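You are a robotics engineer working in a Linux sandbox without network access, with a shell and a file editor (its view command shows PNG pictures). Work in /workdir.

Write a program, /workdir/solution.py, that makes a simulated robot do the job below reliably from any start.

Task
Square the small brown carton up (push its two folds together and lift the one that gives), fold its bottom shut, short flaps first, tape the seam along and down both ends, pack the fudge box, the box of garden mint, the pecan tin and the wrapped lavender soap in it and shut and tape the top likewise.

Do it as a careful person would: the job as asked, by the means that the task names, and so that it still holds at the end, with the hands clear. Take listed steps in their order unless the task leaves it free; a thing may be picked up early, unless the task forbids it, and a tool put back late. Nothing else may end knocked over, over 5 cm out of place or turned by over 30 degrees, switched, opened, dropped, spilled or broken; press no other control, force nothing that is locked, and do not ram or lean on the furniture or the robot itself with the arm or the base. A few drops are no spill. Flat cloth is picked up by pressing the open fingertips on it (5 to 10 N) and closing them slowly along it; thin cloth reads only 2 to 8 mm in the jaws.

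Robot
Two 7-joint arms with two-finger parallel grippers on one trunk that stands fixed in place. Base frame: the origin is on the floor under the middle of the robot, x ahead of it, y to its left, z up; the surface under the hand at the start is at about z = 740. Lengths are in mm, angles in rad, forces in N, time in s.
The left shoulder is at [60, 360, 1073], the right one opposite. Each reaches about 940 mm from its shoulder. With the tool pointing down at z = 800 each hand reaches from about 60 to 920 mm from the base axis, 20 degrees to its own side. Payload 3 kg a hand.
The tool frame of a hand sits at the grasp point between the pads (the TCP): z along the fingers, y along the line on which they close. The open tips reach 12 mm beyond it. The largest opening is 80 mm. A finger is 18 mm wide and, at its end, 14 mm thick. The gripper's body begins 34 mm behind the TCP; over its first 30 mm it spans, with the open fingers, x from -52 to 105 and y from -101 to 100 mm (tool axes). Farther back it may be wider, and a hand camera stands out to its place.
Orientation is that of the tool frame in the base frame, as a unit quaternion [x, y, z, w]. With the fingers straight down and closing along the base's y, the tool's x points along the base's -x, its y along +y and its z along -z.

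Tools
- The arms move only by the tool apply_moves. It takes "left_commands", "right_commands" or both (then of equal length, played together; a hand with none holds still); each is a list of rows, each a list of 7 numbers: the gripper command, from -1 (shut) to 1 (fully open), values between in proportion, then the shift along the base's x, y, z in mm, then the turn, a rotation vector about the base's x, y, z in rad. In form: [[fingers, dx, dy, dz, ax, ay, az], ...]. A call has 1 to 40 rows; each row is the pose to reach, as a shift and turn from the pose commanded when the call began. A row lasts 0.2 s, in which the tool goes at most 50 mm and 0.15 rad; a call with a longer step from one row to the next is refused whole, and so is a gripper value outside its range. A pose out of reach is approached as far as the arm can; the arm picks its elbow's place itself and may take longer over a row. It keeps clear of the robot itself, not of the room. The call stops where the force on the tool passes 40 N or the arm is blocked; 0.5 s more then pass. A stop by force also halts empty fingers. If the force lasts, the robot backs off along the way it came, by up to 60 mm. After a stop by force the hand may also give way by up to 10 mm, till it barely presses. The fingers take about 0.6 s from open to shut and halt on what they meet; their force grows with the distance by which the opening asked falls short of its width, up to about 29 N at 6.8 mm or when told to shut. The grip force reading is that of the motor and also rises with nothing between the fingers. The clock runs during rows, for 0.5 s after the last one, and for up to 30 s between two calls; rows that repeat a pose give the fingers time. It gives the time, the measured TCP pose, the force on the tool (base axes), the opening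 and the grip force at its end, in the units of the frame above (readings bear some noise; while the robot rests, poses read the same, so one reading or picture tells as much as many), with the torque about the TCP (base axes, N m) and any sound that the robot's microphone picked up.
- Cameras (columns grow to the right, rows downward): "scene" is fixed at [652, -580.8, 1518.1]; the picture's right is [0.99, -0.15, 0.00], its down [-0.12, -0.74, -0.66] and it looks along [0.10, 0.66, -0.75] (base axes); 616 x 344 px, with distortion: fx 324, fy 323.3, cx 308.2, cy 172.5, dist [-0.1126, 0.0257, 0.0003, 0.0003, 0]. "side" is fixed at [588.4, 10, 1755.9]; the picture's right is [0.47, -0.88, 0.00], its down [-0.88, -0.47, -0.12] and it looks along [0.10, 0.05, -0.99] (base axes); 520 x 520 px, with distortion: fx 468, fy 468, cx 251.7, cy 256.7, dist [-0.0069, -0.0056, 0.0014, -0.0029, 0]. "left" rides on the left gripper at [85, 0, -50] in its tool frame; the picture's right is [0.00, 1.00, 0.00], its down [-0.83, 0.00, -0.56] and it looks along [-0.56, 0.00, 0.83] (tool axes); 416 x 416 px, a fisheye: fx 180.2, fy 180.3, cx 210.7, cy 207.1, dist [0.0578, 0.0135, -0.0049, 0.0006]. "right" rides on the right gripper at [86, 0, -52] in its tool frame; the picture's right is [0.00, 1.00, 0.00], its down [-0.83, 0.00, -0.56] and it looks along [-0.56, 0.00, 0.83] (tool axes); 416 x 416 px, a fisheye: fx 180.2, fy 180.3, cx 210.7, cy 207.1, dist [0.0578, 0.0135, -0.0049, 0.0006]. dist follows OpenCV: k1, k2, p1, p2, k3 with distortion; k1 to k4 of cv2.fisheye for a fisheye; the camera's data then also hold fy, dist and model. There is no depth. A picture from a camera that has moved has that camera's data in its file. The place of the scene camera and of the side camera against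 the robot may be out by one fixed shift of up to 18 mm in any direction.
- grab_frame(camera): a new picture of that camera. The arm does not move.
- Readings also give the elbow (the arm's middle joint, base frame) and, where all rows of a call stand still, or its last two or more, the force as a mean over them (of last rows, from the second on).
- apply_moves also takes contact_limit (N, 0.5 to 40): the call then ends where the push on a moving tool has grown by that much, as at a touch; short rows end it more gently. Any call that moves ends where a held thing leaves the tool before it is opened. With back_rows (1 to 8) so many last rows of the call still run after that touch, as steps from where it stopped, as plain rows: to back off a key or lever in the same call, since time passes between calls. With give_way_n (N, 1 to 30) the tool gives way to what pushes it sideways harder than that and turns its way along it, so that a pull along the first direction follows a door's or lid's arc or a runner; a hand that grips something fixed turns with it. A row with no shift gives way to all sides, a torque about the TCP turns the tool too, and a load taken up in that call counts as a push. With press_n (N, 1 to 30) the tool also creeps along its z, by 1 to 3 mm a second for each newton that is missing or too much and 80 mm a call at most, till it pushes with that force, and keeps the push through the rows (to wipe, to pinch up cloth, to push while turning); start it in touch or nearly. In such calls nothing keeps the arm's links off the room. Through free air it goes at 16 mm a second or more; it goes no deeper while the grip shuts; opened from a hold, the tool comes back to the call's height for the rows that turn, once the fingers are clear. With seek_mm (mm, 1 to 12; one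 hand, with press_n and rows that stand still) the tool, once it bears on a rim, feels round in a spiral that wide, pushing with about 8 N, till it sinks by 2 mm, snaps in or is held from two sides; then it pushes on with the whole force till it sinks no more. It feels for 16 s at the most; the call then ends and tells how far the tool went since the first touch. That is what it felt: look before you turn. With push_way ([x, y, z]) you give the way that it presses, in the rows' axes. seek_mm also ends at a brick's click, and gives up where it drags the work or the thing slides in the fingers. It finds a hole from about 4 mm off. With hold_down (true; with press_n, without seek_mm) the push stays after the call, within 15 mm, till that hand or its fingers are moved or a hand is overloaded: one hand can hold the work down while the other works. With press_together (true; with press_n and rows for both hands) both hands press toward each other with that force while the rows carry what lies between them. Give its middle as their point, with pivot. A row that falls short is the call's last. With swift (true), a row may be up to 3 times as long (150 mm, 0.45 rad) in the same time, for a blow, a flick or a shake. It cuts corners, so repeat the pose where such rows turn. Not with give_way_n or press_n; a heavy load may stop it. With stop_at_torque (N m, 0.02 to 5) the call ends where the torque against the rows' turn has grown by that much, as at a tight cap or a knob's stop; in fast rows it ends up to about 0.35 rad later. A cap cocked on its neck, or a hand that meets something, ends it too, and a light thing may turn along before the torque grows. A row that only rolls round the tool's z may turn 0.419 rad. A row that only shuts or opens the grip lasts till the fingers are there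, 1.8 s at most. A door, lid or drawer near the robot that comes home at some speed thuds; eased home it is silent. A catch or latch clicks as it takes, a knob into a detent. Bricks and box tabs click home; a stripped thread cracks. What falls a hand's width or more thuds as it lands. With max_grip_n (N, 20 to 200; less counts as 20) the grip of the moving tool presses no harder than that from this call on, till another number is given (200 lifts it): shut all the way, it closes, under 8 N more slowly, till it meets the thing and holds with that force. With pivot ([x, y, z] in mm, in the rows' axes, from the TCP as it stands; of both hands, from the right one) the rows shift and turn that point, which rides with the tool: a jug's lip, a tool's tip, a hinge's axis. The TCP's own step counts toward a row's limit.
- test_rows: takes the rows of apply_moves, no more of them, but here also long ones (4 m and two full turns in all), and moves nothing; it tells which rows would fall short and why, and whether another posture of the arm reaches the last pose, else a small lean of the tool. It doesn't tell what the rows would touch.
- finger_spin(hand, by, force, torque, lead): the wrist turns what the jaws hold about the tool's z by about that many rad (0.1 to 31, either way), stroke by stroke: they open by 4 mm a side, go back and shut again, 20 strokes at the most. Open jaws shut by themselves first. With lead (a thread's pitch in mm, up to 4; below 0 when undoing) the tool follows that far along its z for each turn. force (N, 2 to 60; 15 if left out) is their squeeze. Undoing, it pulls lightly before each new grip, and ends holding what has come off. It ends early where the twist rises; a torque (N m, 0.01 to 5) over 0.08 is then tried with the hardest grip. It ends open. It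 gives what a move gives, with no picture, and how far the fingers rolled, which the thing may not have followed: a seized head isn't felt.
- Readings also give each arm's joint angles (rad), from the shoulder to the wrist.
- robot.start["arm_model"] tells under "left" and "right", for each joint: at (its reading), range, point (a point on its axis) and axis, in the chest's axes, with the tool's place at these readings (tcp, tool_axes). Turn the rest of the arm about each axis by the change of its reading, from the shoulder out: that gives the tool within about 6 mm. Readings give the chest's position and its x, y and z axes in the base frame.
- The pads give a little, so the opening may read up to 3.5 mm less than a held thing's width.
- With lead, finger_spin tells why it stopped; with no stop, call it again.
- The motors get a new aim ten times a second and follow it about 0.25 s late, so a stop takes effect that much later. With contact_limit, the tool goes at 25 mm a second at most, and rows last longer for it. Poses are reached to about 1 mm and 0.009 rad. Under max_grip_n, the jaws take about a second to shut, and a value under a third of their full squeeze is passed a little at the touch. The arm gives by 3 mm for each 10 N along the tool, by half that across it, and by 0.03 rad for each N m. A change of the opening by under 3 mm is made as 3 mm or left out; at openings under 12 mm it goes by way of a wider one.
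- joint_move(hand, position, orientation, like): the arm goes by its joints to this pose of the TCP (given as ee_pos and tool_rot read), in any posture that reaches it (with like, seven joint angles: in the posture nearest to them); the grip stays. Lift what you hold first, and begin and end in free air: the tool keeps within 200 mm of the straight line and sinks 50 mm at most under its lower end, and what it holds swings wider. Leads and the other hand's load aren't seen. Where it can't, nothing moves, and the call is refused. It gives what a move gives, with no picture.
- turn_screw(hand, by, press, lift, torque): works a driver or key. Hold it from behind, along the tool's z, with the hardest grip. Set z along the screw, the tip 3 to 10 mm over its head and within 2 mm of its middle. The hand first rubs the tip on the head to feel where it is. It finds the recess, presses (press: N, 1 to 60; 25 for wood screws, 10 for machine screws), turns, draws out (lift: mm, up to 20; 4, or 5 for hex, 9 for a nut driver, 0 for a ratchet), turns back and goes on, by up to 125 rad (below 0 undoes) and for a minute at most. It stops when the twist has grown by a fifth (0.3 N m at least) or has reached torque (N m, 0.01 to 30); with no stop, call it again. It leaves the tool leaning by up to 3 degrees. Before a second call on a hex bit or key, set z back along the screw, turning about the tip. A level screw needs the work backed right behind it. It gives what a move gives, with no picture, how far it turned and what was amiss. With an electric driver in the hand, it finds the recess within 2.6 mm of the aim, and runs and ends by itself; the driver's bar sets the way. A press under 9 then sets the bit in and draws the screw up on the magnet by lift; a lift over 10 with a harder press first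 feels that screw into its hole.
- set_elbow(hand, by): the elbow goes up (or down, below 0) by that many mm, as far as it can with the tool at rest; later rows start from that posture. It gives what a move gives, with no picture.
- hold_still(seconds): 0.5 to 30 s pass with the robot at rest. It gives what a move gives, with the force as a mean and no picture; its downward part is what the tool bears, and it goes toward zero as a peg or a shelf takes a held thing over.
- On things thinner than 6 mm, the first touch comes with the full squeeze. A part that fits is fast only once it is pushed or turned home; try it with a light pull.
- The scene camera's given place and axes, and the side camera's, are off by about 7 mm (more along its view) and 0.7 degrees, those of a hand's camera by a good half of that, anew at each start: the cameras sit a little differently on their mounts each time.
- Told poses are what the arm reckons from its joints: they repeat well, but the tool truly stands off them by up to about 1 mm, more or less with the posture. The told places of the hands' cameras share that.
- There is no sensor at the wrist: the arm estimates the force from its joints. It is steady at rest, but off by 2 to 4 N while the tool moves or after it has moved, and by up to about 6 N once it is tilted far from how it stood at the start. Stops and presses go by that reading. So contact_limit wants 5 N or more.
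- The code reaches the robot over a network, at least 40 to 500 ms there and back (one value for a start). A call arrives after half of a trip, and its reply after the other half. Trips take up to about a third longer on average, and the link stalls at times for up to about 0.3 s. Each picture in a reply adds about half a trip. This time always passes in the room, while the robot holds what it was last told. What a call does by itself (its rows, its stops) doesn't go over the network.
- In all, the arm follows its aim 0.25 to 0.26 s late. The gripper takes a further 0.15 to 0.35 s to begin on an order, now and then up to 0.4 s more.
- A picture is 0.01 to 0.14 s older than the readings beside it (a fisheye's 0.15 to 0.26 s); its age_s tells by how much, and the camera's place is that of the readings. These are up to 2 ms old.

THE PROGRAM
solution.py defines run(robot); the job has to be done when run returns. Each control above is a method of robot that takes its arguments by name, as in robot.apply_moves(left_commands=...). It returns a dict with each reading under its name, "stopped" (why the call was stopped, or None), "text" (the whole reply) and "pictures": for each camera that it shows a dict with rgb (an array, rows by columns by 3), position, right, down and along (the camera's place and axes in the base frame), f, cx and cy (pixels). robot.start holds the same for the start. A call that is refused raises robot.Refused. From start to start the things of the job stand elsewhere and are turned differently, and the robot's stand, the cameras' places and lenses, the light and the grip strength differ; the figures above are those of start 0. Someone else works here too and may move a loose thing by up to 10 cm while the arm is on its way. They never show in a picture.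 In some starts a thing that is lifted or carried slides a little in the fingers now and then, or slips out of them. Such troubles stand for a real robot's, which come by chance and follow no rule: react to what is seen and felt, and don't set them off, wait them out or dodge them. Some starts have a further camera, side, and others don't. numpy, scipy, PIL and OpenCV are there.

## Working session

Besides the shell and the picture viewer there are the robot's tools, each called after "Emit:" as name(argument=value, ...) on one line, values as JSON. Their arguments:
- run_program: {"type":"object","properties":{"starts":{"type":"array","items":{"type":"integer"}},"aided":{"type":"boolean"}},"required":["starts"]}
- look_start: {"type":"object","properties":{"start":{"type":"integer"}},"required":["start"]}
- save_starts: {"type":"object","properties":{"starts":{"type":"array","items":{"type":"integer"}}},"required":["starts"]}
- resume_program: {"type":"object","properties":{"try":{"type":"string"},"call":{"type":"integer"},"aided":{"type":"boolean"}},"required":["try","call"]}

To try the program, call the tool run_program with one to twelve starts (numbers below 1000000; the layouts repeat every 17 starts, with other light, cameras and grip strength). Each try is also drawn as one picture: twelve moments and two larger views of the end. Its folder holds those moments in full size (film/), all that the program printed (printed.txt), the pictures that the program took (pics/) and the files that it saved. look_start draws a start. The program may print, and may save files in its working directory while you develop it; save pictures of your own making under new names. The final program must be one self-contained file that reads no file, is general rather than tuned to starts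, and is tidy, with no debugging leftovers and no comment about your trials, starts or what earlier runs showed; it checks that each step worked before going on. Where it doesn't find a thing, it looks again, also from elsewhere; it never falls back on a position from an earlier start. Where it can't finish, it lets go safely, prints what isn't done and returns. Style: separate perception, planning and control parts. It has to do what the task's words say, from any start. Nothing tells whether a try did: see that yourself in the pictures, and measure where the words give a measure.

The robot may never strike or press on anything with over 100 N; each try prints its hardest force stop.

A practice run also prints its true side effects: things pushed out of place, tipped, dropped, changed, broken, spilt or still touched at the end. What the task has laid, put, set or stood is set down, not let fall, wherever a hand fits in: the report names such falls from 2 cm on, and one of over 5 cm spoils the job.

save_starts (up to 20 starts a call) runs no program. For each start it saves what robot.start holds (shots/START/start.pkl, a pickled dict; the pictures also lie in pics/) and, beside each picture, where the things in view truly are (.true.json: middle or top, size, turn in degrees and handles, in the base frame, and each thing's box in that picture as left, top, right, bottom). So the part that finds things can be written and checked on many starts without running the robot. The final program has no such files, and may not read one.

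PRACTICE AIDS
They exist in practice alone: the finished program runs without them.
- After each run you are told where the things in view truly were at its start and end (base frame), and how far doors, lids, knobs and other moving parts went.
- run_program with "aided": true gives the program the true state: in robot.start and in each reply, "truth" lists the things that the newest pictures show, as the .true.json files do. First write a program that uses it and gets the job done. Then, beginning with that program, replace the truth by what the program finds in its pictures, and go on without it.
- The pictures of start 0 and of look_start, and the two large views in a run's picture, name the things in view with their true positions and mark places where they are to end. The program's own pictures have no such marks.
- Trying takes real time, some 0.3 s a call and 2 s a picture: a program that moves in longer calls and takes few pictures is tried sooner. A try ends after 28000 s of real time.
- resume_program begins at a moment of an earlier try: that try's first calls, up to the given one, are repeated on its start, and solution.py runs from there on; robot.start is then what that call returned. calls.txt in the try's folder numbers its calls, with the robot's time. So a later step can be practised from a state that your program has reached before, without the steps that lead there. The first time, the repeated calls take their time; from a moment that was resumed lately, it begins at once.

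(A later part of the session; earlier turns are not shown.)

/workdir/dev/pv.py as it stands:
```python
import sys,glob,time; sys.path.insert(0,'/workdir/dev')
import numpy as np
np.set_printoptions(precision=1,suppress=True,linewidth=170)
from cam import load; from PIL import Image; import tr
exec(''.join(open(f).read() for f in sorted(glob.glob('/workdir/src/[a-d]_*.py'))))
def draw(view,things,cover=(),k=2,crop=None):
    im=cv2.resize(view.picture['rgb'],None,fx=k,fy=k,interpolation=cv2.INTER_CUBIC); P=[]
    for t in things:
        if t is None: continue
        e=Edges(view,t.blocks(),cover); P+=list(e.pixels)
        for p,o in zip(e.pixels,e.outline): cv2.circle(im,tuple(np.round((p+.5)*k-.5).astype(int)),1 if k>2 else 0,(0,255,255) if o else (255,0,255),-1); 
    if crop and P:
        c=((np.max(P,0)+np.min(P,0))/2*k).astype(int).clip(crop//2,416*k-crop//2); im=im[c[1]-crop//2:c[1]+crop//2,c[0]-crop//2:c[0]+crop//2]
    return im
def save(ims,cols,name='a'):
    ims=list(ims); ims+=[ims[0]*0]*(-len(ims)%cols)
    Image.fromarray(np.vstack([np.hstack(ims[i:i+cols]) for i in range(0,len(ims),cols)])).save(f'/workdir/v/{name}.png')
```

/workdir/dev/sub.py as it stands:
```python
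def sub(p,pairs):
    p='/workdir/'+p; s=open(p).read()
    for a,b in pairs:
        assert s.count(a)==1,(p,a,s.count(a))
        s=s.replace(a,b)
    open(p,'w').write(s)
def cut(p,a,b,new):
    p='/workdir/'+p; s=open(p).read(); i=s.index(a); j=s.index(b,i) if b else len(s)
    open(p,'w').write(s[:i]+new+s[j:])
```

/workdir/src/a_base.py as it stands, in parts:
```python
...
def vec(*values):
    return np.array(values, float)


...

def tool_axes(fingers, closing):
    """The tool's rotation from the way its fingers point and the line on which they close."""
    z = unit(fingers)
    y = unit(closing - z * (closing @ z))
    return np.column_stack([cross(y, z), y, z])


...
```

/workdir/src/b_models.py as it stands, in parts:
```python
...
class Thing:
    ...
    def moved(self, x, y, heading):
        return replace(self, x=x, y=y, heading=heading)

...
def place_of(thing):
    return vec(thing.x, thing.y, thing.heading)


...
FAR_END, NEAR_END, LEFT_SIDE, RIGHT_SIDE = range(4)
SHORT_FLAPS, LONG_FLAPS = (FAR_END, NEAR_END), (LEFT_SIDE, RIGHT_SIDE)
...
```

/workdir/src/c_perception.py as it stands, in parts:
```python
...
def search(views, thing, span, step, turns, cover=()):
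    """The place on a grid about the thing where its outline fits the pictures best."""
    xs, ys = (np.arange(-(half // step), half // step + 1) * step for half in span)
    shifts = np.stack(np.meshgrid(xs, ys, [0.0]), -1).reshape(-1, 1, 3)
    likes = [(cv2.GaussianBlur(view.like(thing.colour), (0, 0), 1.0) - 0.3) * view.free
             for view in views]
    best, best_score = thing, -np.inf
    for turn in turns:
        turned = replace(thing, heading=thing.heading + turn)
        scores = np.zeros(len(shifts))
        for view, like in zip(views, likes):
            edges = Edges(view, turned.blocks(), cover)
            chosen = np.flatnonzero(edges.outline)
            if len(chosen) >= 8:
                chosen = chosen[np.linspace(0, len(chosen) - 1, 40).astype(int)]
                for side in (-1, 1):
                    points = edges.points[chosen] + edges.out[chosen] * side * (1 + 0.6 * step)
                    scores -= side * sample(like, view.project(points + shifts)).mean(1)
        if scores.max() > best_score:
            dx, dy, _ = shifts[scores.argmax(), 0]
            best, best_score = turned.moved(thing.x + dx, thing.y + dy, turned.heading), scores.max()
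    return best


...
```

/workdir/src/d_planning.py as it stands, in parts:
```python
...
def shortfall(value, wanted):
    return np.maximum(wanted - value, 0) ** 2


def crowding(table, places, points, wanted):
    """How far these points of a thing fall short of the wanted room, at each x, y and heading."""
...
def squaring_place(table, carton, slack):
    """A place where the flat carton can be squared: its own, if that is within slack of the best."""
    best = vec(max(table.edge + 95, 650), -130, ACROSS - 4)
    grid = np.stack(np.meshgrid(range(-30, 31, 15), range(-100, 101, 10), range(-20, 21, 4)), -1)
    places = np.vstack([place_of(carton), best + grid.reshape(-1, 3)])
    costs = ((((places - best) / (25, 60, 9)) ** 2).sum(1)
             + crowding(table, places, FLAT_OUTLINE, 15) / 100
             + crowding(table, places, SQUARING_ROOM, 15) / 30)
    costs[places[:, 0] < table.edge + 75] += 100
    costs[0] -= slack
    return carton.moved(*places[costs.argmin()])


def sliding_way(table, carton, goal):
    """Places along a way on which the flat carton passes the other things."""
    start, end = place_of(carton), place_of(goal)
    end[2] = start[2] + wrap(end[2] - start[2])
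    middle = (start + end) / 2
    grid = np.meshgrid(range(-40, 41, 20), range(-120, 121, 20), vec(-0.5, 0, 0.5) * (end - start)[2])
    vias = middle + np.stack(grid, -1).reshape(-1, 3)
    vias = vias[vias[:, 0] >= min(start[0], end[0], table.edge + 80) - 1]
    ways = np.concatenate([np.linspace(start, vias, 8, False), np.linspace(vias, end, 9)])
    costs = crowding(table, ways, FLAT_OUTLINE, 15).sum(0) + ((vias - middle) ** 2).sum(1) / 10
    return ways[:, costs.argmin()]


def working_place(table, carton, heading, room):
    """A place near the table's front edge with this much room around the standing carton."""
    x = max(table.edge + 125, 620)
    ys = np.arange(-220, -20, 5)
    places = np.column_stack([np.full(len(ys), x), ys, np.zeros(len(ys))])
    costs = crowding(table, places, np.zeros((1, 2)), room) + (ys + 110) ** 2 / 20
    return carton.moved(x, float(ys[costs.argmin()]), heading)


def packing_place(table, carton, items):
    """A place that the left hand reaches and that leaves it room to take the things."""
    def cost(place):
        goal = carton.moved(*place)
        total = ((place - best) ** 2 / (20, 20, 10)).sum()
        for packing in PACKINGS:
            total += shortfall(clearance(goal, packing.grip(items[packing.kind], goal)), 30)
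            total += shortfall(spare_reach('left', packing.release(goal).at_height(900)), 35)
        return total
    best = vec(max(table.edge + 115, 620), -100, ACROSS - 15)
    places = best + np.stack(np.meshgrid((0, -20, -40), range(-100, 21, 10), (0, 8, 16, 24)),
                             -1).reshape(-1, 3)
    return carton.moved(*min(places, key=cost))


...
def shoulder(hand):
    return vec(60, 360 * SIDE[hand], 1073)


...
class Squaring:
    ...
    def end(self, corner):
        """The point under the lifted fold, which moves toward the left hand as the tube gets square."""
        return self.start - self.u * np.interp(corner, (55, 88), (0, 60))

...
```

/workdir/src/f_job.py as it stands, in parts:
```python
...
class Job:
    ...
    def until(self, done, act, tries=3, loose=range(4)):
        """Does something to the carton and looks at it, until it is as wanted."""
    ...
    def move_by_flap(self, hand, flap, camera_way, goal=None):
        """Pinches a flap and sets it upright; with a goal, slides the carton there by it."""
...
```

```bash
cd /workdir; cat src/e_control.py
```

```text
# ======================================================================================
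# Control
# ======================================================================================

ABOVE_THINGS, SINKING_STEP = 1000.0, 17.0
MID_TWIST = {'left': -78.0, 'right': 62.0}
USUAL_JOINTS = {'left': [-0.1, 0.0, 0.6, 2.0, 0.4, 0.8, -0.9],
                'right': [0.8, -0.3, -0.7, 2.2, 0.2, 0.9, -1.2]}


def swing_and_twist(hand, R):
    """A rotation as its swing from straight down and its twist within the wrist's range."""
    axis = np.cross(-Z, R[:, 2])
    size = np.linalg.norm(axis)
    swing = axis / size * math.atan2(size, -R[2, 2]) if size > 1e-9 else axis
    rest = Rotation.from_rotvec(-swing).as_matrix() @ R @ DOWN.T
    twist = wrap(heading_of(rest[:, 0]) - MID_TWIST[hand]) + MID_TWIST[hand]
    return vec(swing[0], swing[1], twist)


def turning(hand, start, end):
    """The rotation at a share of the way between two, never through the wrist's stop."""
    if min(start[2, 2], end[2, 2]) > -0.5:
        whole = Rotation.from_matrix(end @ start.T).as_rotvec()
        return lambda share: Rotation.from_rotvec(whole * share).as_matrix() @ start
    a, b = swing_and_twist(hand, start), swing_and_twist(hand, end)

    def rotation(share):
        x, y, twist = a + (b - a) * share
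        return Rotation.from_rotvec((x, y, 0)).as_matrix() @ about(Z, twist) @ DOWN
    return rotation


def angle_between(A, B):
    return Rotation.from_matrix(B @ A.T).magnitude()


class Arms:
    """Moves the hands through poses and keeps the newest readings."""

    def __init__(self, robot):
        self.robot = robot
        self.reading = robot.start
        self.heard = []
        self.aim = {hand: self.measured(hand) for hand in HANDS}

    def measured(self, hand):
        R = Rotation.from_quat(self.reading[hand + '_tool_rot']).as_matrix()
        return Pose(vec(*self.reading[hand + '_ee_pos']), R, self.width(hand))

    def width(self, hand):
        return self.reading[hand + '_gripper_width']

    def force(self, hand):
        return vec(*self.reading[hand + '_ft_force'])

    def holds(self, hand):
        return self.aim[hand].grip == 0 and self.width(hand) > 12

    def move(self, left=None, right=None, step=47.0, turn=0.135, may_stop=False, **options):
        """Takes the hands through a pose or a list of poses each; says if they got there."""
        ways = {hand: [way] if isinstance(way, Pose) else list(way)
                for hand, way in zip(HANDS, (left, right)) if way is not None}
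        rows = self._rows(ways, step, turn)
        self.heard = []
        for first in range(0, max(map(len, rows.values())), 40):
            fault = self._play({hand: rows[hand][first:first + 40] for hand in rows}, options)
            if fault and may_stop:
                return False
            if fault:
                raise Trouble(fault)
        return True

    def move_one(self, hand, way, **options):
        return self.move(**{hand: way}, **options)

    def move_pairs(self, pairs, **options):
        return self.move([pair[0] for pair in pairs], [pair[1] for pair in pairs], **options)

    def set_grip(self, hand, grip, **options):
        self.move_one(hand, self.aim[hand].opened(grip), **options)

    def wait(self, seconds):
        self.reading = self.robot.hold_still(seconds=seconds)

    def unwind(self, hand):
        """Puts the arm back in its usual posture, with the hand where it is."""
        if abs(self.reading[hand + '_joint angles'][2] - USUAL_JOINTS[hand][2]) < 0.45:
            return
        aim = self.aim[hand]
        try:
            self.reading = self.robot.joint_move(
                hand=hand, position=aim.p.tolist(), like=USUAL_JOINTS[hand],
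                orientation=Rotation.from_matrix(aim.R).as_quat().tolist())
        except self.robot.Refused:
            pass

    def picture(self, hand):
        return self.robot.grab_frame(camera=hand)['pictures'][hand]

    def _rows(self, ways, step, turn):
        rows = {hand: [] for hand in ways}
        last = {hand: self.aim[hand] for hand in ways}
        for k in range(max(map(len, ways.values()))):
            goal = {hand: way[min(k, len(way) - 1)] for hand, way in ways.items()}
            turns = {hand: turning(hand, last[hand].R, goal[hand].R) for hand in ways}
            count = 1
            for hand in ways:
                samples = [turns[hand](i / 6) for i in range(7)]
                rate = 6 * max(map(angle_between, samples, samples[1:]))
                shift = goal[hand].p - last[hand].p
                sinking = -shift[2] / SINKING_STEP * (goal[hand].p[2] < ABOVE_THINGS)
                count = max(count, math.ceil(max(np.linalg.norm(shift) / step, rate / turn, sinking)))
            for hand in ways:
                a, b = last[hand], goal[hand]
                rows[hand] += [Pose(a.p + (b.p - a.p) * i / count, turns[hand](i / count), b.grip)
                               for i in range(1, count + 1)]
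            last = goal
        return rows

    def _play(self, rows, options):
        """One call of the robot; gives what went wrong in it, if anything did."""
        commands = {}
        for hand, poses in rows.items():
            aim = self.aim[hand]
            commands[hand + '_commands'] = [
                [float(np.clip(pose.grip / 40 - 1, -1, 1)), *(pose.p - aim.p).tolist(),
                 *Rotation.from_matrix(pose.R @ aim.R.T).as_rotvec().tolist()] for pose in poses]
        self.reading = self.robot.apply_moves(**commands, **options)
        text = self.reading['text']
        for line in text.splitlines():
            if 'heard:' in line:
                self.heard += line.split('heard:')[1].replace(',', ' ').split()
        fault = self.reading['stopped']
        for hand, poses in rows.items():
            self.aim[hand] = poses[-1]
            miss = np.linalg.norm(self.measured(hand).p - poses[-1].p)
            if not fault and 'out of reach' in text and miss > 6:
                fault = 'a hand could not reach its place'
        if fault:
            for hand in rows:
                self.aim[hand] = self.measured(hand).opened(self.aim[hand].grip)
        return fault
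```

```bash
cd /workdir; cat src/f_job.py
```

```text
# ======================================================================================
# The job
# ======================================================================================

CARRYING = 985.0
FAR_DOWN, NEAR_DOWN = 44.0, 47.0


def raised(poses, by):
    return [pose.shifted(Z * by) for pose in poses]


class Job:
    def __init__(self, robot):
        self.arms = Arms(robot)
        self.cameras = {}
        self.table = self.carton = self.gun = None
        self.items = {}

    def steps(self):
        return [('finding the things', self.survey),
                ('squaring the carton', self.square),
                ('standing the carton up', self.stand_up),
                ('folding the bottom shut', self.fold_shut),
                ('taping the bottom', self.tape),
                ('turning the carton over', self.turn_over),
                ('opening the top', self.open_top),
                *[(f'packing the {each.kind.name}', partial(self.pack, each)) for each in PACKINGS],
                ('folding the top shut', self.fold_shut),
                ('taping the top', self.tape)]

    # ---- looking, trying again and letting go

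    def view(self, hand):
        picture = self.arms.picture(hand)
        if hand not in self.cameras:
            self.cameras[hand] = Camera(picture)
        return View(picture, self.cameras[hand])

    def view_from(self, hand, pose):
        self.arms.move_one(hand, pose)
        return self.view(hand)

    def views_from(self, poses):
        self.arms.move(*poses)
        return [self.view(hand) for hand in HANDS]

    def look(self, *others, loose=range(4)):
        """Finds the carton anew: where it should be, or else as it was or may have become."""
        for side in (110, 140, 85):
            views = self.views_from(watching_poses(self.carton, side))
            found = find_carton(views, [self.carton, *others], loose)
            if found:
                self.carton = found
                for hand in HANDS:
                    self.arms.unwind(hand)
                return
        raise Trouble('the carton is not to be seen')

    def seek(self, name, hand, find):
        """Looks for a thing from high up, from one place after another."""
        for shift in SURVEY_SHIFTS:
            pose = surveying(hand, shift)
            found = find([self.view_from(hand, pose)], pose.p + X * 60, (260, 260))
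            if found:
                return found
        raise Trouble(f'the {name} is not to be seen')

    def locate(self, name, hand, find, thing, close_looks):
        """Finds a thing from close by; where it is gone from its last place, seeks it first."""
        for _ in range(3):
            poses = close_looks(thing)
            self.arms.move_one(hand, within_reach(hand, poses[0].at_height(CARRYING + 50)))
            views = [self.view_from(hand, pose) for pose in poses]
            found = find(views, place_of(thing), (120, 120))
            if found and math.dist(place_of(found)[:2], place_of(thing)[:2]) < 40:
                return found
            thing = found or self.seek(name, hand, find)
        raise Trouble(f'the {name} is not to be seen from close by')

    def attempt(self, act):
        try:
            act()
        except Trouble as trouble:
            print(f'Starting the step anew: {trouble}.')
            self.withdraw()

    def until(self, done, act, tries=3, loose=range(4)):
        """Does something to the carton and looks at it, until it is as wanted."""
        for _ in range(tries):
            if done():
                return
            before = self.carton
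            self.attempt(act)
            self.look(before, loose=loose)
        if not done():
            raise Trouble('the carton does not come out as it should')

    @contextmanager
    def squeezing(self):
        """Parts the hands if anything goes wrong while the carton is between them."""
        try:
            yield
        except Trouble:
            left, right = map(self.arms.aim.get, HANDS)
            apart = unit(at_height(left.p - right.p, 0)) * 60
            self.arms.move(left.shifted(apart + Z * 25), right.shifted(Z * 25 - apart),
                           step=15, may_stop=True)
            raise

    def withdraw(self):
        """Sets down what the hands hold, opens them a little and draws them back and up."""
        arms = self.arms
        for hand in filter(arms.holds, HANDS):
            arms.move_one(hand, arms.aim[hand].at_height(TABLE + 20), contact_limit=8, may_stop=True)
        poses = [arms.measured(hand) for hand in HANDS]
        poses = [pose.opened(min(80, pose.grip + 14)) for pose in poses]
        arms.move(*poses, may_stop=True)
        poses = [pose.shifted(-pose.R[:, 2] * 40) for pose in poses]
        arms.move(*poses, step=15, may_stop=True)
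        arms.move(*[within_reach(hand, pose.at_height(max(pose.p[2], 1050)))
                    for hand, pose in zip(HANDS, poses)], step=25, may_stop=True)

    def make_room_for(self, hand):
        other = HANDS[hand == 'left']
        self.arms.move_one(other, parked(other))

    # ---- finding the things

    def survey(self):
        views = self.find_carton_and_calibrate()
        self.gun = (find_gun(views[1:], (700, -420), (200, 200))
                    or self.seek('tape gun', 'right', find_gun))
        for kind in KINDS:
            self.items[kind] = (find_item(kind, views[:1], (680, 220), (220, 220))
                                or self.seek(kind.name, 'left', partial(find_item, kind)))
        self.table = Table(views, self.carton, tray_under(self.items.values()))

    def find_carton_and_calibrate(self):
        for shift in SURVEY_SHIFTS:
            self.cameras = {}
            views = self.views_from([surveying(hand, shift) for hand in HANDS])
            carton = find_flat_carton(views)
            if carton:
                close = [view for poses in calibration_poses(carton) for view in self.views_from(poses)]
                self.carton = calibrate(views + close, carton)
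                if all(agreement([view], self.carton) > 0.5 for view in views + close):
                    return views
        raise Trouble('the flat carton is not to be seen')

    # ---- squaring and standing up

    def square(self):
        self.until(lambda: self.carton.corner > 75, self.place_or_push, 8, ())

    def place_or_push(self):
        flat = with_corner(self.carton, 2)
        goal = squaring_place(self.table, flat, 1 + self.carton.corner / 5)
        if goal == flat:
            self.push_folds()
        else:
            self.drag(flat, goal)

    def drag(self, carton, goal):
        arms = self.arms
        way = sliding_way(self.table, carton, goal)
        way = way[np.abs(way[:, 2] - way[0, 2]) <= 60]
        pairs = dragging(carton, way)
        down = flattening(carton, pairs[0], self.carton.corner)
        arms.move_pairs([raised(down[0], 120), raised(down[0], 15)])
        arms.move_pairs(down, step=5.5)
        arms.move_pairs([flattening(carton.moved(*place), pair, 2)[0]
                         for place, pair in zip(way, pairs)], step=10, turn=0.05)
        self.carton = carton.moved(*way[-1, :2], wrap(way[-1, 2]))
        arms.move(*raised(pairs[-1], 130))

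    def push_folds(self):
        arms, corner = self.arms, self.carton.corner
        plan = Squaring(self.carton)
        arms.move(*raised(plan.both(corner, -20), 120))
        arms.move(*plan.both(corner, -10), step=20)
        self.carton = plan.squared
        with self.squeezing():
            if corner < 20:
                self.break_creases(plan)
            self.open_tube(plan, max(corner, 25))
        self.overbend(plan)

    def break_creases(self, plan):
        """Pushes the folds together while one is lifted, then lets the tube sink partway back."""
        arms = self.arms
        arms.move(*plan.both(2, 14), step=3)
        corners = (*range(4, 21, 2), *range(23, 81, 3))
        squeezes = np.interp(corners, (6, 12, 20, 30, 40, 55), (14, 11, 6, 3, 2, 1))
        arms.move_pairs(list(map(plan.both, corners, squeezes)))
        arms.move_pairs([plan.both(corner, -3) for corner in range(76, 19, -4)])

    def open_tube(self, plan, first):
        """Opens the tube to a right angle with the right hand over its fold, and holds it down."""
        arms = self.arms
        arms.move(right=[arms.aim['right'].shifted(plan.u * 8 + Z * 40), plan.clawing(first, 10, 30)])
        arms.move(right=plan.clawing(first, 10, 3), step=15)
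        corners = np.arange(88, first - 1, -3)[::-1]
        squeezes = np.interp(corners, (20, 40, 55), (4, 2, 1))
        arms.move_pairs([(plan.pushing(corner, squeeze), plan.clawing(corner, -squeeze - corner / 22.5, 1))
                         for corner, squeeze in zip(corners, squeezes)])
        for _ in range(2):
            arms.move(plan.pushing(88, -20), plan.clawing(88, -5, -10), step=1.2, may_stop=True)
        arms.move(left=plan.pushing(88, -30))
        if arms.force('right')[2] < 8:
            raise Trouble('the tube sank back')
        arms.move(left=plan.pushing(88, -50).shifted(Z * 160), step=30)

    def overbend(self, plan):
        """Leans the tube well past square, so that it springs back to square."""
        arms = self.arms
        arms.move(right=list(map(plan.overbending, (100, 110, 120, 130, 136), (-10, -10, -8, -6, -6))),
                  step=6)
        arms.move(right=[plan.overbending(corner, 1).shifted(plan.u * 5)
                         for corner in (125, 110, 95, 85)], step=6)
        arms.move(right=arms.aim['right'].shifted(Z * 90 + plan.u * 10))

    def stand_up(self):
        self.until(lambda: self.carton.stance != LYING, self.tip_up)

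    def tip_up(self):
        arms, carton = self.arms, self.carton
        pinch, way = standing_up(carton)
        standing = replace(carton, stance=ON_FLAPS)
        goal = working_place(self.table, standing, ACROSS, 150)
        ready = pinch.shifted(-carton.v * 50).opened(50)
        arms.move(arms.aim['left'].shifted(Y * 150), [ready.shifted(Z * 130), ready])
        arms.move(right=pinch.opened(50), step=20)
        self.pinch('right')
        arms.move(right=way + carrying(way[-1], standing, goal))
        self.carton = goal
        self.let_flap_go('right')

    def pinch(self, hand):
        self.arms.set_grip(hand, 0, max_grip_n=200)
        if not 0.5 < self.arms.width(hand) < 8:
            raise Trouble('no flap is between the fingers')

    def let_flap_go(self, hand):
        pose = self.arms.aim[hand].opened(50)
        self.arms.move_one(hand, pose)
        self.arms.move_one(hand, pose.shifted(Z * 90))

    # ---- folding

    def fold_shut(self):
        self.carton = self.carton.facing(-90)
        self.until(lambda: min(self.carton.flaps[k] for k in SHORT_FLAPS) > 78, self.fold_short_flaps)
        goal = working_place(self.table, self.carton, ALONG, 205)
        self.until(lambda: is_at(self.carton, goal) and self.carton.flaps[RIGHT_SIDE] > -15,
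                   lambda: self.move_by_flap('right', RIGHT_SIDE, self.carton.u, goal))
        self.until(lambda: self.carton.flaps[LEFT_SIDE] > -15,
                   lambda: self.move_by_flap('left', LEFT_SIDE, -self.carton.u))
        self.until(lambda: min(self.carton.flaps[k] for k in LONG_FLAPS) > 22, self.fold_long_flaps,
                   loose=LONG_FLAPS)

    def fold_short_flaps(self):
        """Bends both short flaps far into the carton, so that they spring back to about level."""
        arms, carton = self.arms, self.carton
        first = min(0, *(carton.flaps[k] for k in SHORT_FLAPS))
        ready = on_short_flaps(carton, first, 15)
        arms.move_pairs([raised(ready, 80), ready])
        arms.move_pairs([on_short_flaps(carton, angle)
                         for angle in (*np.arange(first, 90, 6), *np.linspace(90, 158, 14))])
        arms.wait(10)
        back = [on_short_flaps(carton, angle, 2, 36) for angle in np.linspace(158, 70, 7)]
        arms.move_pairs([*back, raised(back[-1], 130)])
        self.carton = carton.with_flaps(SHORT_FLAPS, 88)

    def move_by_flap(self, hand, flap, camera_way, goal=None):
        """Pinches a flap and sets it upright; with a goal, slides the carton there by it."""
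        arms, carton = self.arms, self.carton
        angle = max(carton.flaps[flap], -55)

        def at(angle, out=55):
            return pinching(carton, flap, angle, camera_way, out).shifted(camera_way * (0 if goal else 55))
        self.make_room_for(hand)
        arms.move_one(hand, [at(angle, 130).shifted(Z * 40).opened(76), at(angle, 105).opened(76)])
        arms.move_one(hand, at(angle).opened(76), step=15)
        self.pinch(hand)
        if angle < -12:
            arms.move_one(hand, [at(each) for each in np.arange(angle, 28, 5)] + [at(28)] * 10)
            angle = 28
        way = [at(each) for each in np.linspace(angle, 0, 2 + int(abs(angle) / 5))]
        if goal:
            way += carrying(way[-1], carton, goal)
        arms.move_one(hand, way)
        self.carton = carton.with_flaps([flap], 0).moved(*place_of(goal or carton))
        self.let_flap_go(hand)

    def fold_long_flaps(self):
        arms, carton = self.arms, self.carton
        first = min(0, *(carton.flaps[k] for k in LONG_FLAPS))
        ready = on_long_flaps(carton, first, 20)
        arms.move_pairs([raised(ready, 80), ready])
        arms.move_pairs([on_long_flaps(carton, angle) for angle in np.linspace(first, 90, 20)])
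        arms.wait(5)
        back = [on_long_flaps(carton, angle, 3) for angle in np.linspace(85, 20, 12)]
        arms.move_pairs([*back, raised(back[-1], 90)])
        self.carton = carton.with_flaps(LONG_FLAPS, 38)

    # ---- taping

    def tape(self):
        home = self.find_gun()
        for _ in range(4):
            self.attempt(self.tape_seam)
            self.bring_gun_home(home)
            if self.is_taped():
                return
            self.look(loose=LONG_FLAPS)
        raise Trouble('the tape does not lie along the seam and down both ends')

    def is_taped(self):
        views = self.views_from(tape_watching_poses(self.carton))
        shut = fit_carton(views, self.carton.with_flaps(LONG_FLAPS, 90), ())
        if min(tape_shares(views, shut)) < 0.7:
            return False
        self.carton = shut
        self.look(loose=())
        return True

    def tape_seam(self):
        arms = self.arms
        hold = holding_shut(self.carton)
        arms.move(left=[hold.shifted(Z * 110), hold.shifted(Z * 60)])
        arms.move(left=hold.shifted(-Z * 6), step=8)
        self.take_gun()
        try:
            self.lay_tape(hold)
        finally:
            self.put_gun_back()

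    def lay_tape(self, hold):
        """Up the far end, along the seam and down the near end; drawing away cuts the tape."""
        arms, carton = self.arms, self.carton
        at, through = partial(taping, carton), partial(taping_way, carton)
        arms.move(right=[at(135, 40, 108).shifted(-carton.v * 130), at(135, 40, 108),
                         at(128, -FAR_DOWN, 108)])
        far = self.press_tape_on(lambda along: at(along, -FAR_DOWN, 108), range(108, 95, -3))
        arms.move(right=through((far, -FAR_DOWN, 108), (far - 1, -8, 108), (far - 2, 0, 85),
                                (98, 4, 55), (80, 6, 55)), step=5)
        steady = steadying(carton)
        arms.move(left=[hold.shifted(Z * 30 - carton.u * 20),
                        steady.shifted(Z * 50 + carton.v * 60 - carton.u * 70), steady.shifted(Z * 15)])
        arms.move(left=steady.shifted(-Z * 8), step=5)
        arms.move(right=[at(0, 7, 55), at(-95, 7, 55)], step=6)
        arms.move(right=through((-95, 7, 55), (-108, 8, 55), (-121, 7, 30), (-123, -12, -20)), step=8)
        near = self.press_tape_on(lambda along: at(along, -12, -20), range(-117, -101, 3))
        arms.move(right=at(near, -NEAR_DOWN, -20), step=3)
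        arms.move(right=through((near, -NEAR_DOWN, -20), (-135, -NEAR_DOWN, -10),
                                (-160, -NEAR_DOWN, 25), (-220, -40, 45)), step=12)
        arms.move(steady.shifted(Z * 110 + carton.v * 60), at(-170, 60, 65))

    def press_tape_on(self, pose_at, places):
        """Brings the roller closer to a wall until the tape is heard to take; gives that place."""
        for place in places:
            self.arms.move(right=[pose_at(place)] * 2, step=3)
            if 'rip' in self.arms.heard or np.linalg.norm(self.arms.force('right')[:2]) > 14:
                break
        return place

    def find_gun(self):
        self.gun = self.locate('tape gun', 'right', find_gun, self.gun, gun_close_looks)
        return self.gun

    def grip_gun(self):
        arms = self.arms
        grip = gun_raising(self.find_gun())[0]
        arms.move(right=grip.shifted(Z * 70).opened(44))
        arms.move(right=grip.opened(44), step=20)
        arms.set_grip('right', 0, max_grip_n=200)
        if abs(arms.width('right') - GUN_HANDLE) > 4:
            raise Trouble("the gun's handle is not between the fingers")

    def let_gun_go(self):
        pose = self.arms.aim['right'].opened(44)
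        self.arms.move(right=pose)
        self.arms.move(right=[pose.shifted(Z * 120), pose.opened(80).at_height(1080)])

    def take_gun(self):
        self.grip_gun()
        way = gun_raising(self.gun)
        self.arms.move(right=[*way, way[-1].at_height(1080)])

    def bring_gun_home(self, home):
        """If the gun has come to lie elsewhere, slides it back to its place."""
        def slide():
            self.grip_gun()
            self.arms.move(right=carrying(self.arms.aim['right'], self.gun.facing(60, 360), home))
            self.gun = home
            self.let_gun_go()
        for _ in range(3):
            if is_at(self.find_gun(), home):
                return
            self.attempt(slide)
        raise Trouble('the tape gun does not get back to its place')

    def put_gun_back(self):
        arms = self.arms
        if not arms.holds('right'):
            return
        way = gun_raising(self.gun)[::-1]
        here = arms.aim['right']
        arms.move(right=here.at_height(max(here.p[2], self.carton.top[2] + 200)), step=20, may_stop=True)
        arms.move(right=[way[0].at_height(1080), *way])
        self.let_gun_go()

    # ---- turning over and opening

    def turn_over(self):
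        self.until(lambda: self.carton.stance == UPRIGHT, self.roll_over)

    def roll_over(self):
        arms = self.arms
        plan = Rolling(self.carton)
        arms.move(*plan.hands(plan.start + Z * 150, 0, 50))
        while self.carton.stance != UPRIGHT:
            plan = Rolling(self.carton)
            down = plan.after.centre + Z
            arms.move(*plan.hands(plan.start, 0, 20))
            with self.squeezing():
                arms.move(*plan.hands(plan.start, 0, -5), step=8)
                arms.move_pairs(plan.way(-5), step=15)
                arms.move(*plan.hands(down, 90, -5), step=10)
            arms.move(*plan.hands(down, 90, 20), step=8)
            self.carton = plan.after
        arms.move(*plan.hands(down + Z * 200, 90, 60))

    def open_top(self):
        self.until(lambda: max(self.carton.flaps[k] for k in LONG_FLAPS) < -55, self.spread_long_flaps)
        goal = packing_place(self.table, self.carton, self.items)
        self.until(lambda: is_at(self.carton, goal),
                   lambda: self.move_by_flap('right', FAR_END, -self.carton.v, goal))

    def spread_long_flaps(self):
        arms, carton = self.arms, self.carton
        first = max(carton.flaps[k] for k in LONG_FLAPS)
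        ready = inside_long_flaps(carton, first, 10)
        arms.move(*raised(ready, 70))
        arms.move(*ready, step=15)
        arms.move_pairs([inside_long_flaps(carton, angle) for angle in np.linspace(first, -125, 26)])
        arms.wait(3)
        back = [inside_long_flaps(carton, angle, 4) for angle in range(-115, -44, 10)]
        arms.move_pairs([*back, raised(back[-1], 90)])
        self.carton = carton.with_flaps(LONG_FLAPS, -70)

    # ---- packing

    def pack(self, packing):
        for _ in range(4):
            self.attempt(partial(self.bring, packing))
            self.look()
            if self.is_packed(packing):
                return
        raise Trouble('it does not get into the carton')

    def is_packed(self, packing):
        self.make_room_for('left')
        item = packing.packed(self.carton)
        for side in (10, -40):
            view = self.view_from('left', looking('left', item.point(0, 0, item.foot), 90 + side, 30, 300))
            if find_item(item.kind, [view], place_of(item), (70, 70), self.carton.blocks(), item.foot):
                return True
        return False

    def bring(self, packing):
        arms = self.arms
        self.make_room_for('left')
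        grip = self.pick_up(packing)
        try:
            self.put_in(packing)
        except Trouble:
            if arms.holds('left'):
                arms.move(left=[arms.aim['left'].at_height(CARRYING), grip.at_height(CARRYING),
                                grip.shifted(Z * 20)], step=30, may_stop=True)
            raise

    def pick_up(self, packing):
        arms, kind = self.arms, packing.kind
        self.items[kind] = self.locate(kind.name, 'left', partial(find_item, kind), self.items[kind],
                                       partial(packing.close_looks, self.carton))
        grip = packing.grip(self.items[kind], self.carton)
        arms.move(left=grip.shifted(Z * 25))
        arms.move(left=grip, contact_limit=10)
        arms.set_grip('left', 0, max_grip_n=20)
        if not -6 < arms.width('left') - packing.span < 3:
            raise Trouble(f'the {kind.name} is not between the fingers')
        grip = grip.opened(0)
        arms.move(left=grip.shifted(Z * 30), step=15)
        return grip

    def put_in(self, packing):
        arms = self.arms
        release = packing.release(self.carton)
        arms.move(left=[arms.aim['left'].at_height(CARRYING), release.at_height(CARRYING)])
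        arms.move(left=release.at_height(900), step=15)
        arms.move(left=release, step=8)
        release = release.opened(min(80, packing.span + 14))
        arms.move(left=release)
        arms.move(left=release.shifted(Z * 30), step=10)
        arms.move(left=release.at_height(CARRYING), step=25)


def run(robot):
    job = Job(robot)
    steps = job.steps()
    for k, (name, step) in enumerate(steps):
        try:
            step()
        except (Trouble, robot.Refused) as trouble:
            print(f'Stopped while {name}: {trouble}.')
            print('Not done: ' + ', '.join(name for name, _ in steps[k:]) + '.')
            job.withdraw()
            return
    print('The carton is packed and taped.')
```

```bash
cd /workdir; cat dev/mk.py; ls dev; cat dev/hook.py 2>/dev/null; cat dev/rep.sh; cat dev/reach.py; cat dev/sub.py
```

```text
"""mk.py [last=N] [truth=1] [from=RUN:CALL] [loud=N] [extra=file] | final"""
import sys,glob,pickle,base64
a=dict(x.split('=') for x in sys.argv[1:] if '=' in x)
src=''.join(open(f).read() for f in sorted(glob.glob('/workdir/src/[a-z]_*.py')))
if 'final' not in sys.argv:
    state=None; first=0; call=0
    if 'from' in a:
        r,call=a['from'].split(':'); S=pickle.load(open(glob.glob(f'/workdir/runs/{r}*/states.pkl')[0],'rb')); call=int(call); first,s=S[call]; state=base64.b64encode(pickle.dumps(s)).decode()
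    src+="\nUSE_TRUTH=%s; FIRST=%s; LAST=%s; LOUD=%s; CALL0=%d\nSTATE=%r\n"%(a.get('truth',0),a.get('first',first),a.get('last',99),a.get('loud',22),call,state)+open('/workdir/dev/hook.py').read()
    if 'extra' in a: src+=open(a['extra']).read()
compile(src,'s','exec'); open('/workdir/solution.py','w').write(src)
br.py
cal.py
cam.py
e1.py
e10.py
e11.py
e12.py
e13.py
e14.py
e15.py
e16.py
e2.py
e3.py
e4.py
e5.py
e6.py
e7.py
e8.py
e9.py
hook.py
ik.py
lay.py
lib0.py
lk.py
mk.py
mont.py
pv.py
reach.py
reg.py
rep.sh
sub.py
survey.py
t.py
tr.py
up.py
x.py
x_chunk.py


# ---------------- development only
import pickle, base64, os, sys, time
np.set_printoptions(precision=1, suppress=True, linewidth=200)
N_ = 'small brown carton'
def box_fit(T):
    th=None
    for n in ('left','right','back'):
        if N_+' %s wall'%n in T: th=T[N_+' %s wall'%n]['now']; th=180-th if n=='back' else th
    if th is None: th=DEV.get('th',90)
    DEV['th']=th
    e=vec(cos(th),0,sin(th)); n=vec(sin(th),0,-cos(th))
    mid={'front':-75*e-1.75*Z,'back':75*e+1.75*Z,'left':vec(-105,0,0)-1.75*n,'right':vec(105,0,0)+1.75*n}
    A=[];B=[]
    for s,m in mid.items():
        k=N_ if s=='front' else N_+' %s wall'%s
        if k in T: A.append(m); B.append(T[k]['centre'])
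        for end,sg in (('bottom',-1),('top',1)):
            k=N_+' %s %s flap'%(s,end)
            if k in T: A.append(m+vec(0,sg*(50.5 if s in('front','back') else 47),0)); B.append(T[k]['pivot'])
    A=np.array(A,float);B=np.array(B,float)
    if len(A)<3: return None
    Q=Rotation.align_vectors(B-B.mean(0),A-A.mean(0))[0].as_matrix()
    return B.mean(0)-Q@A.mean(0),Q,th
def true_carton(T,like):
    b=box_fit(T)
    if b is None: return None
    c,Q,th=b
    if abs(Q[2,2])>.7: st=LYING; hd=heading_of(Q[:,0])
    elif abs(Q[2,0])>.7: st=ON_END; hd=heading_of(-Q[:,1])
    else: st=ON_FLAPS if c[2]>830 else UPRIGHT; hd=heading_of(Q[:,0]); th=th if Q[2,1]<0 else 180-th
    k=replace(like,x=c[0],y=c[1],heading=like.heading+wrap(hd-like.heading,180),stance=st,corner=th); F=list(k.flaps)
    for i in range(4):
        for n,t in T.items():
            if n.endswith(' flap') and np.linalg.norm(vec(*t['pivot'])-k.hinge(i)[0])<25: F[i]=t['now']
    return replace(k,flaps=tuple(F))
def say(c): return '%s(%.0f,%.0f,%.0f) c%.0f F%s'%(c.stance[-4:],c.x,c.y,c.heading,c.corner,[round(a) for a in c.flaps]) if c else 'None'
DEV={'T':{},'n':0,'log':[],'use_truth':USE_TRUTH}
def in_hand(o,n):
    T={t['name']:t for t in o.get('truth') or []}
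    for h,names in (('right',['blue tape gun']),('left',[k.name for k in KINDS])):
        w=o[h+'_gripper_width']; p=vec(*o[h+'_ee_pos']); R=Rotation.from_quat(o[h+'_tool_rot']).as_matrix()
        if o[h+'_grip_force']<8 or w<12: DEV.pop('held'+h,0); continue
        near=[T[k] for k in names if k in T and np.linalg.norm(vec(*T[k]['centre'])-p)<70]
        if not near: continue
        t=min(near,key=lambda t:np.linalg.norm(vec(*t['centre'])-p)); q=R.T@(vec(*t['centre'])-p); old=DEV.get('held'+h)
        if old is None or np.linalg.norm(q-old)>2.5: print('    #%d %s in hand'%(n,t['name'][-8:]),q,'w%.1f'%w,'SLID' if old is not None else ''); DEV['held'+h]=q
class Spy:
    def __init__(s,r): s.r=r; s.start=r.start; s.Refused=r.Refused; s.n=CALL0; s.note(r.start)
    def note(s,o):
        for t in o.get('truth') or []: DEV['T'][t['name']]=t
        DEV['time']=o.get('time_s',DEV.get('time'))
    def __getattr__(s,name):
        def f(**k):
            s.n+=1; DEV['n']=s.n
            o=getattr(s.r,name)(**k)
            if name=='grab_frame': s.note(o)
            else: DEV['time']=o['time_s']
            if name=='joint_move': print('    #%d jm'%s.n,k['hand'],DEV['q'][k['hand']][2],'->',round(o[k['hand']+'_joint angles'][2],1))
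            if name!='grab_frame': DEV['q']={h:np.round(o[h+'_joint angles'],1).tolist() for h in HANDS}
            if name=='apply_moves':
                in_hand(o,s.n)
                fr=sys._getframe(1)
                while fr and type(fr.f_locals.get('self')).__name__!='Job': fr=fr.f_back
                where='%s:%d'%(fr.f_code.co_name,fr.f_lineno) if fr else ''
                ex=[l[:110] for l in o['text'].split('\n') if 'heard' in l or 'reach' in l or 'short' in l or 'itself' in l]
                F=[np.linalg.norm(o[h+'_ft_force']) for h in HANDS]
                if o['stopped'] or ex or max(F)>LOUD: print('    #%d %s F%s%s w%.1f,%.1f'%(s.n,where,np.round(o['left_ft_force']).astype(int),np.round(o['right_ft_force']).astype(int),o['left_gripper_width'],o['right_gripper_width']),(o['stopped'] or '')[:90],*ex)
            return o
        return f
_find=find_carton
def find_carton(views,guesses,loose):
    t0=time.time(); c=_find(views,guesses,loose); T=DEV['T']; tc=true_carton(T,c or guesses[0]) if T else None
    DEV['log'].append(dict(pics=[v.picture for v in views],guesses=[dict(g.__dict__) for g in guesses],loose=list(loose),truth=tc and dict(tc.__dict__),n=DEV['n'],cams=[(v.camera.balance,v.camera.mount) for v in views],T=dict(T)))
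    print('  look #%d t%.0f %s a%.2f'%(DEV['n'],DEV['time'],say(c),agreement(views,c) if c else 0),'| true',say(tc),'%.1fs'%(time.time()-t0))
    return tc if DEV['use_truth'] and tc else c
def _watch(name):
    f=globals()[name]
    def g(*a,**k):
        o=f(*a,**k); it=name=='find_item'; views=a[1] if it else a[0]; t=DEV['T'].get(a[0].name if it else 'blue tape gun')
        print('  %s #%d'%(a[0].name[-8:] if it else 'gun',DEV['n']),o and '(%.0f,%.0f,%.0f) a%.2f'%(o.x,o.y,o.heading,agreement(views,o,a[4] if len(a)>4 else ())),'err',t and o and vec(o.x-t['centre'][0],o.y-t['centre'][1],wrap(o.heading-t['yaw'],90)),t and (t['centre'] if not o else '',t['foot_top_z'],t['tilt']))
        DEV['log'].append(dict(pics=[v.picture for v in views],what=name,kind=it and a[0].name,n=DEV['n'],cams=[(v.camera.balance,v.camera.mount) for v in views],T=dict(DEV['T'])))
        return o
    globals()[name]=g
_watch('find_item'); _watch('find_gun')
_tape=tape_shares
def tape_shares(views,c):
    o=_tape(views,c); print('  TAPE #%d'%DEV['n'],np.round(o,2).tolist(),say(c),'a%.2f'%agreement(views,c))
    DEV['log'].append(dict(pics=[v.picture for v in views],what='tape',carton=dict(c.__dict__),n=DEV['n'],cams=[(v.camera.balance,v.camera.mount) for v in views],T=dict(DEV['T'])))
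    return o
_views=Job.views_from
def views_from(self,poses): DEV['T']={k:v for k,v in DEV['T'].items() if not k.startswith(N_)}; return _views(self,poses)
Job.views_from=views_from
def state_of(job):
    d=lambda t: t and dict(t.__dict__)
    return dict(carton=d(job.carton),gun=d(job.gun),table=d(job.table),cams={h:d(c) for h,c in job.cameras.items()},items={k.name:i and (i.x,i.y,i.heading,i.foot) for k,i in job.items.items()},aim={h:tuple(p) for h,p in job.arms.aim.items()},
      extra={k:v for k,v in job.__dict__.items() if isinstance(v,(int,float,bool))})
def restore(job,s):
    def mk(cls,d): o=object.__new__(cls); o.__dict__.update(d); return o
    job.carton=Carton(**s['carton']); job.gun=Gun(**s['gun']); job.table=mk(Table,s['table']); job.cameras={h:mk(Camera,d) for h,d in s['cams'].items()}
    job.items={k:Item(*s['items'][k.name][:3],k,s['items'][k.name][3]) for k in KINDS}; job.arms.aim={h:Pose(*p) for h,p in s['aim'].items()}; job.__dict__.update(s['extra'])
def run(robot):
    job=Job(Spy(robot)); steps=job.steps(); states={}; cur=[0]
    if STATE: restore(job,pickle.loads(base64.b64decode(STATE)))
    _look=Job.look
    def look(self,*a,**k):
        _look(self,*a,**k); states[DEV['n']]=(cur[0],state_of(job))
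    Job.look=look
    try:
        for k,(name,step) in enumerate(steps):
            if FIRST<=k<=LAST:
                cur[0]=k; print('== %d %s #%d t%.0f'%(k,name,DEV['n'],DEV['time']))
                if k: states[DEV['n']]=(k,state_of(job))
                step()
                if k==0: print('  edge',job.table.edge,say(job.carton),*[c.mount for c in job.cameras.values()])
        states[DEV['n']]=(LAST+1,state_of(job)); print('== end #%d t%.0f'%(DEV['n'],DEV['time']))
    except (Trouble,robot.Refused) as e:
        print('FAILED',e); job.withdraw()
    finally:
        print('.'*3000)
        pickle.dump(states,open('states.pkl','wb')); pickle.dump(DEV['log'],open('looks.pkl','wb'))
#!/bin/bash
# rep.sh RUN [pattern]: condensed printouts
for d in /workdir/runs/$1*; do echo "#### $(basename $d)"; grep -v '^\.\.\.\.' $d/printed.txt | grep -E "${2:-.}" | cut -c1-${3:-190}; done
from pv import *
import pickle
R={s:f'runs/078_start{s}' for s in (0,3,4,6,7,9,10,11,12,13,14,15)}; R.update({1:'runs/073_start1',5:'runs/073_start5',16:'runs/073_start16',2:'runs/072_start2',8:'runs/064_start8'})
def m(h,ps): return min(spare_reach(h,p) for p in ps)
def m2(prs): return '%d/%d'%(m('left',[p[0] for p in prs]),m('right',[p[1] for p in prs]))
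P=lambda t:'(%d,%d,%d)'%tuple(place_of(t))
ims=[]
for s,r in sorted(R.items()):
    if len(sys.argv)>1 and str(s) not in sys.argv[1:]: continue
    pics=[load(f'{r}/pics/{f}.png') for f in ('002_left','003_right')]; views=[View(p,Camera(p)) for p in pics]
    c=find_flat_carton(views)
    if c is None: print(s,'no carton'); continue
    items={k:find_item(k,views[:1],(680,220),(220,220)) for k in KINDS}
    if None in items.values(): print(s,'no item'); continue
    tray=tray_under(items.values()); tb=Table(views,c,tray); g=squaring_place(tb,c,1); w=sliding_way(tb,c,g); gun=find_gun(views[1:],(700,-420),(200,200))
    room=lambda t,pts:tb.room(np.array([t.point(a,b,0) for a,b in pts])).min()
    o='%d e%d %s room %d,%d,%d drag %s'%(s,tb.edge,P(g),room(g,SQUARING_ROOM[:4]),room(g,SQUARING_ROOM[4:]),room(g,FLAT_OUTLINE),m2(dragging(c,w[np.abs(w[:,2]-w[0,2])<=60]))); q=Squaring(g)
    o+=' sq '+m2([q.both(a,5) for a in range(2,81,6)]+[(q.pushing(88,0),q.clawing(25))])
    t=replace(q.squared,corner=85); p,way=standing_up(t); st=replace(t,stance=ON_FLAPS,corner=90); a=working_place(tb,st,-90,150)
    wr=p.p-p.R[:,2]*260-shoulder('right'); o+=' yaw %d'%(heading_of(wr)-heading_of(p.R[:,2]))
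    o+=' tip %d'%m('right',way+carrying(way[-1],st,a))+' short '+m2([on_short_flaps(a,x,15*(x==0)) for x in range(0,158,10)])
    b=working_place(tb,st,ALONG,205); u=replace(b,stance=UPRIGHT)
    o+=' '+P(b)+' long '+m2([on_long_flaps(k,x,20*(x==0)) for x in range(0,91,10) for k in (b,u)])+' hold %d'%m('left',[f(k) for f in (holding_shut,steadying) for k in (b,u)])
    gw=gun_raising(gun); o+=' gun %d,%d'%(m('right',gw[:4]),m('right',gw[4:]))+' tape %d'%m('right',[taping(k,*x) for k in (b,u) for x in ((135,40,108),(128,-58,108),(98,6,55))])
    o+=' spr '+m2([inside_long_flaps(u,x) for x in range(0,-126,-25)]); t0=time.time(); k=packing_place(tb,u,items); t0=time.time()-t0
    pp=pinching(u,FAR_END,0,-u.v); o+='\n     %s %.1fs carry %d'%(P(k),t0,m('right',[pp]+carrying(pp,u,k)))+' raise %d'%m('left',[pinching(u,LEFT_SIDE,x,-u.u).shifted(-u.u*55) for x in (-55,0,28)])
    o+=' put %s'%[int(m('left',[p.release(k),p.release(k).at_height(985)])) for p in PACKINGS]
    o+=' get %s'%[int(m('left',[p.grip(items[p.kind],k)])) for p in PACKINGS]+' clear %s'%[int(clearance(k,p.grip(items[p.kind],k))) for p in PACKINGS]+' short '+m2([on_short_flaps(k,x) for x in range(0,158,10)])
    print(o)
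def sub(p,pairs):
    p='/workdir/'+p; s=open(p).read()
    for a,b in pairs:
        assert s.count(a)==1,(p,a,s.count(a))
        s=s.replace(a,b)
    open(p,'w').write(s)
def cut(p,a,b,new):
    p='/workdir/'+p; s=open(p).read(); i=s.index(a); j=s.index(b,i) if b else len(s)
    open(p,'w').write(s[:i]+new+s[j:])
```

```bash
cd /workdir/dev; cat > t.py <<'EOF'
from sub import *
cut('src/d_planning.py','def working_place','def packing_place','''def working_place(table, carton, heading, room):
    """A place near the table's front edge, in the left hand's reach, with this much room around it."""
    best = vec(max(table.edge + 125, 620), -110, heading)
    places = best + grid_of((0, -15, -30, -40), range(-110, 90, 5), [0])
    stretch = np.linalg.norm(places[:, :2] - shoulder('left')[:2], axis=1)
    costs = (crowding(table, places, np.zeros((1, 2)), room) + 3 * shortfall(814 - stretch, 0)
             + ((places - best) ** 2 / (3, 20, 1)).sum(1))
    return carton.moved(*places[costs.argmin()])


''')
sub('src/a_base.py',[('def tool_axes(','''def grid_of(*axes):
    """Every combination of the values, one to a row."""
    return np.stack(np.meshgrid(*axes), -1).reshape(-1, len(axes)).astype(float)


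def tool_axes(''')])
sub('src/d_planning.py',[('''    grid = np.stack(np.meshgrid(range(-30, 31, 15), range(-100, 101, 10), range(-20, 21, 4)), -1)
    places = np.vstack([place_of(carton), best + grid.reshape(-1, 3)])
''','''    grid = grid_of(range(-30, 31, 15), range(-100, 101, 10), range(-20, 21, 4))
    places = np.vstack([place_of(carton), best + grid])
'''),('''    grid = np.meshgrid(range(-40, 41, 20), range(-120, 121, 20), vec(-0.5, 0, 0.5) * (end - start)[2])
    vias = middle + np.stack(grid, -1).reshape(-1, 3)
''','''    turns = vec(-0.5, 0, 0.5) * (end[2] - start[2])
    vias = middle + grid_of(range(-40, 41, 20), range(-120, 121, 20), turns)
'''),('''    places = best + np.stack(np.meshgrid((0, -20, -40), range(-100, 21, 10), (0, 8, 16, 24)),
                             -1).reshape(-1, 3)
''','''    places = best + grid_of((0, -20, -40), range(-100, 21, 10), (0, 8, 16, 24))
''')])
sub('src/c_perception.py',[("shifts = np.stack(np.meshgrid(xs, ys, [0.0]), -1).reshape(-1, 1, 3)","shifts = grid_of(xs, ys, [0])[:, None]")])
sub('src/f_job.py',[("self.carton.u, goal))\n        self.until(lambda: self.carton.flaps[LEFT_SIDE] > -15,\n                   lambda: self.move_by_flap('left', LEFT_SIDE, -self.carton.u))",
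"self.carton.u, goal),\n                   loose=LONG_FLAPS)\n        self.until(lambda: self.carton.flaps[LEFT_SIDE] > -15,\n                   lambda: self.move_by_flap('left', LEFT_SIDE, -self.carton.u), loose=LONG_FLAPS)")])
EOF
python t.py; cd ..; python dev/mk.py; python dev/reach.py 0 1 10 11 12 13 14 16
```

```text
0 e556 (651,-130,-94) room 75,84,79 drag 30/109 sq 114/208 yaw 61 tip 43 short 92/150 (681,-110,-20) long 47/202 hold 54 gun 108,93 tape 38 spr 45/192
     (671,-100,-105) 0.1s carry 50 raise 58 put [74, 61, 51, 69] get [129, 71, 262, 185] clear [201, 112, 172, 136] short 83/189
1 e548 (650,-200,-94) room 14,159,46 drag 10/174 sq 81/212 yaw 53 tip 56 short 91/159 (673,-175,-20) long 21/222 hold 31 gun 52,25 tape 44 spr 17/213
     (643,-140,-105) 0.1s carry 73 raise 18 put [69, 57, 48, 65] get [102, 82, 125, -7] clear [162, 131, 24, 50] short 86/225
10 e452 (650,-150,-94) room 17,86,32 drag 90/190 sq 106/211 yaw 59 tip 90 short 144/209 (620,-130,-20) long 90/266 hold 99 gun 159,133 tape 98 spr 86/256
     (620,-110,-105) 0.1s carry 114 raise 87 put [106, 94, 84, 101] get [133, 153, 255, 280] clear [104, 36, 151, 110] short 122/240
11 e508 (650,-170,-94) room 15,146,40 drag 24/129 sq 96/212 yaw 57 tip 87 short 133/196 (633,-145,-20) long 71/256 hold 80 gun 53,26 tape 85 spr 67/247
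     (623,-120,-97) 0.1s carry 105 raise 67 put [94, 84, 74, 89] get [85, 242, 142, 200] clear [75, 30, 126, 128] short 127/226
12 e596 (676,-190,-90) room 15,96,18 drag 29/124 sq 75/175 yaw 44 tip 27 short 61/128 (681,-170,-20) long 17/213 hold 26 gun 34,33 tape 36 spr 13/205
     (671,-150,-105) 0.1s carry 64 raise 16 put [42, 30, 20, 37] get [116, 89, 188, 47] clear [199, 127, 52, 26] short 57/199
13 e504 (650,-180,-94) room 19,138,51 drag 27/206 sq 91/212 yaw 56 tip 91 short 136/200 (629,-145,-20) long 74/260 hold 84 gun 90,59 tape 89 spr 70/251
     (620,-130,-97) 0.1s carry 109 raise 70 put [89, 79, 70, 85] get [242, 229, 192, 143] clear [34, 144, 32, 176] short 124/231
14 e460 (641,-145,-99) room 14,118,24 drag 96/202 sq 100/233 yaw 69 tip 98 short 144/209 (620,-120,-20) long 95/264 hold 104 gun 167,138 tape 98 spr 92/253
     (620,-110,-89) 0.1s carry 111 raise 95 put [98, 90, 81, 94] get [268, 267, 221, 202] clear [27, 136, 41, 181] short 147/211
16 e460 (650,-160,-94) room 15,57,47 drag 26/93 sq 101/212 yaw 58 tip 93 short 144/209 (620,-135,-20) long 87/267 hold 97 gun 193,170 tape 98 spr 83/257
     (620,-100,-105) 0.1s carry 115 raise 84 put [113, 100, 91, 108] get [176, 316, 175, 212] clear [57, 82, 111, 152] short 127/238
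```

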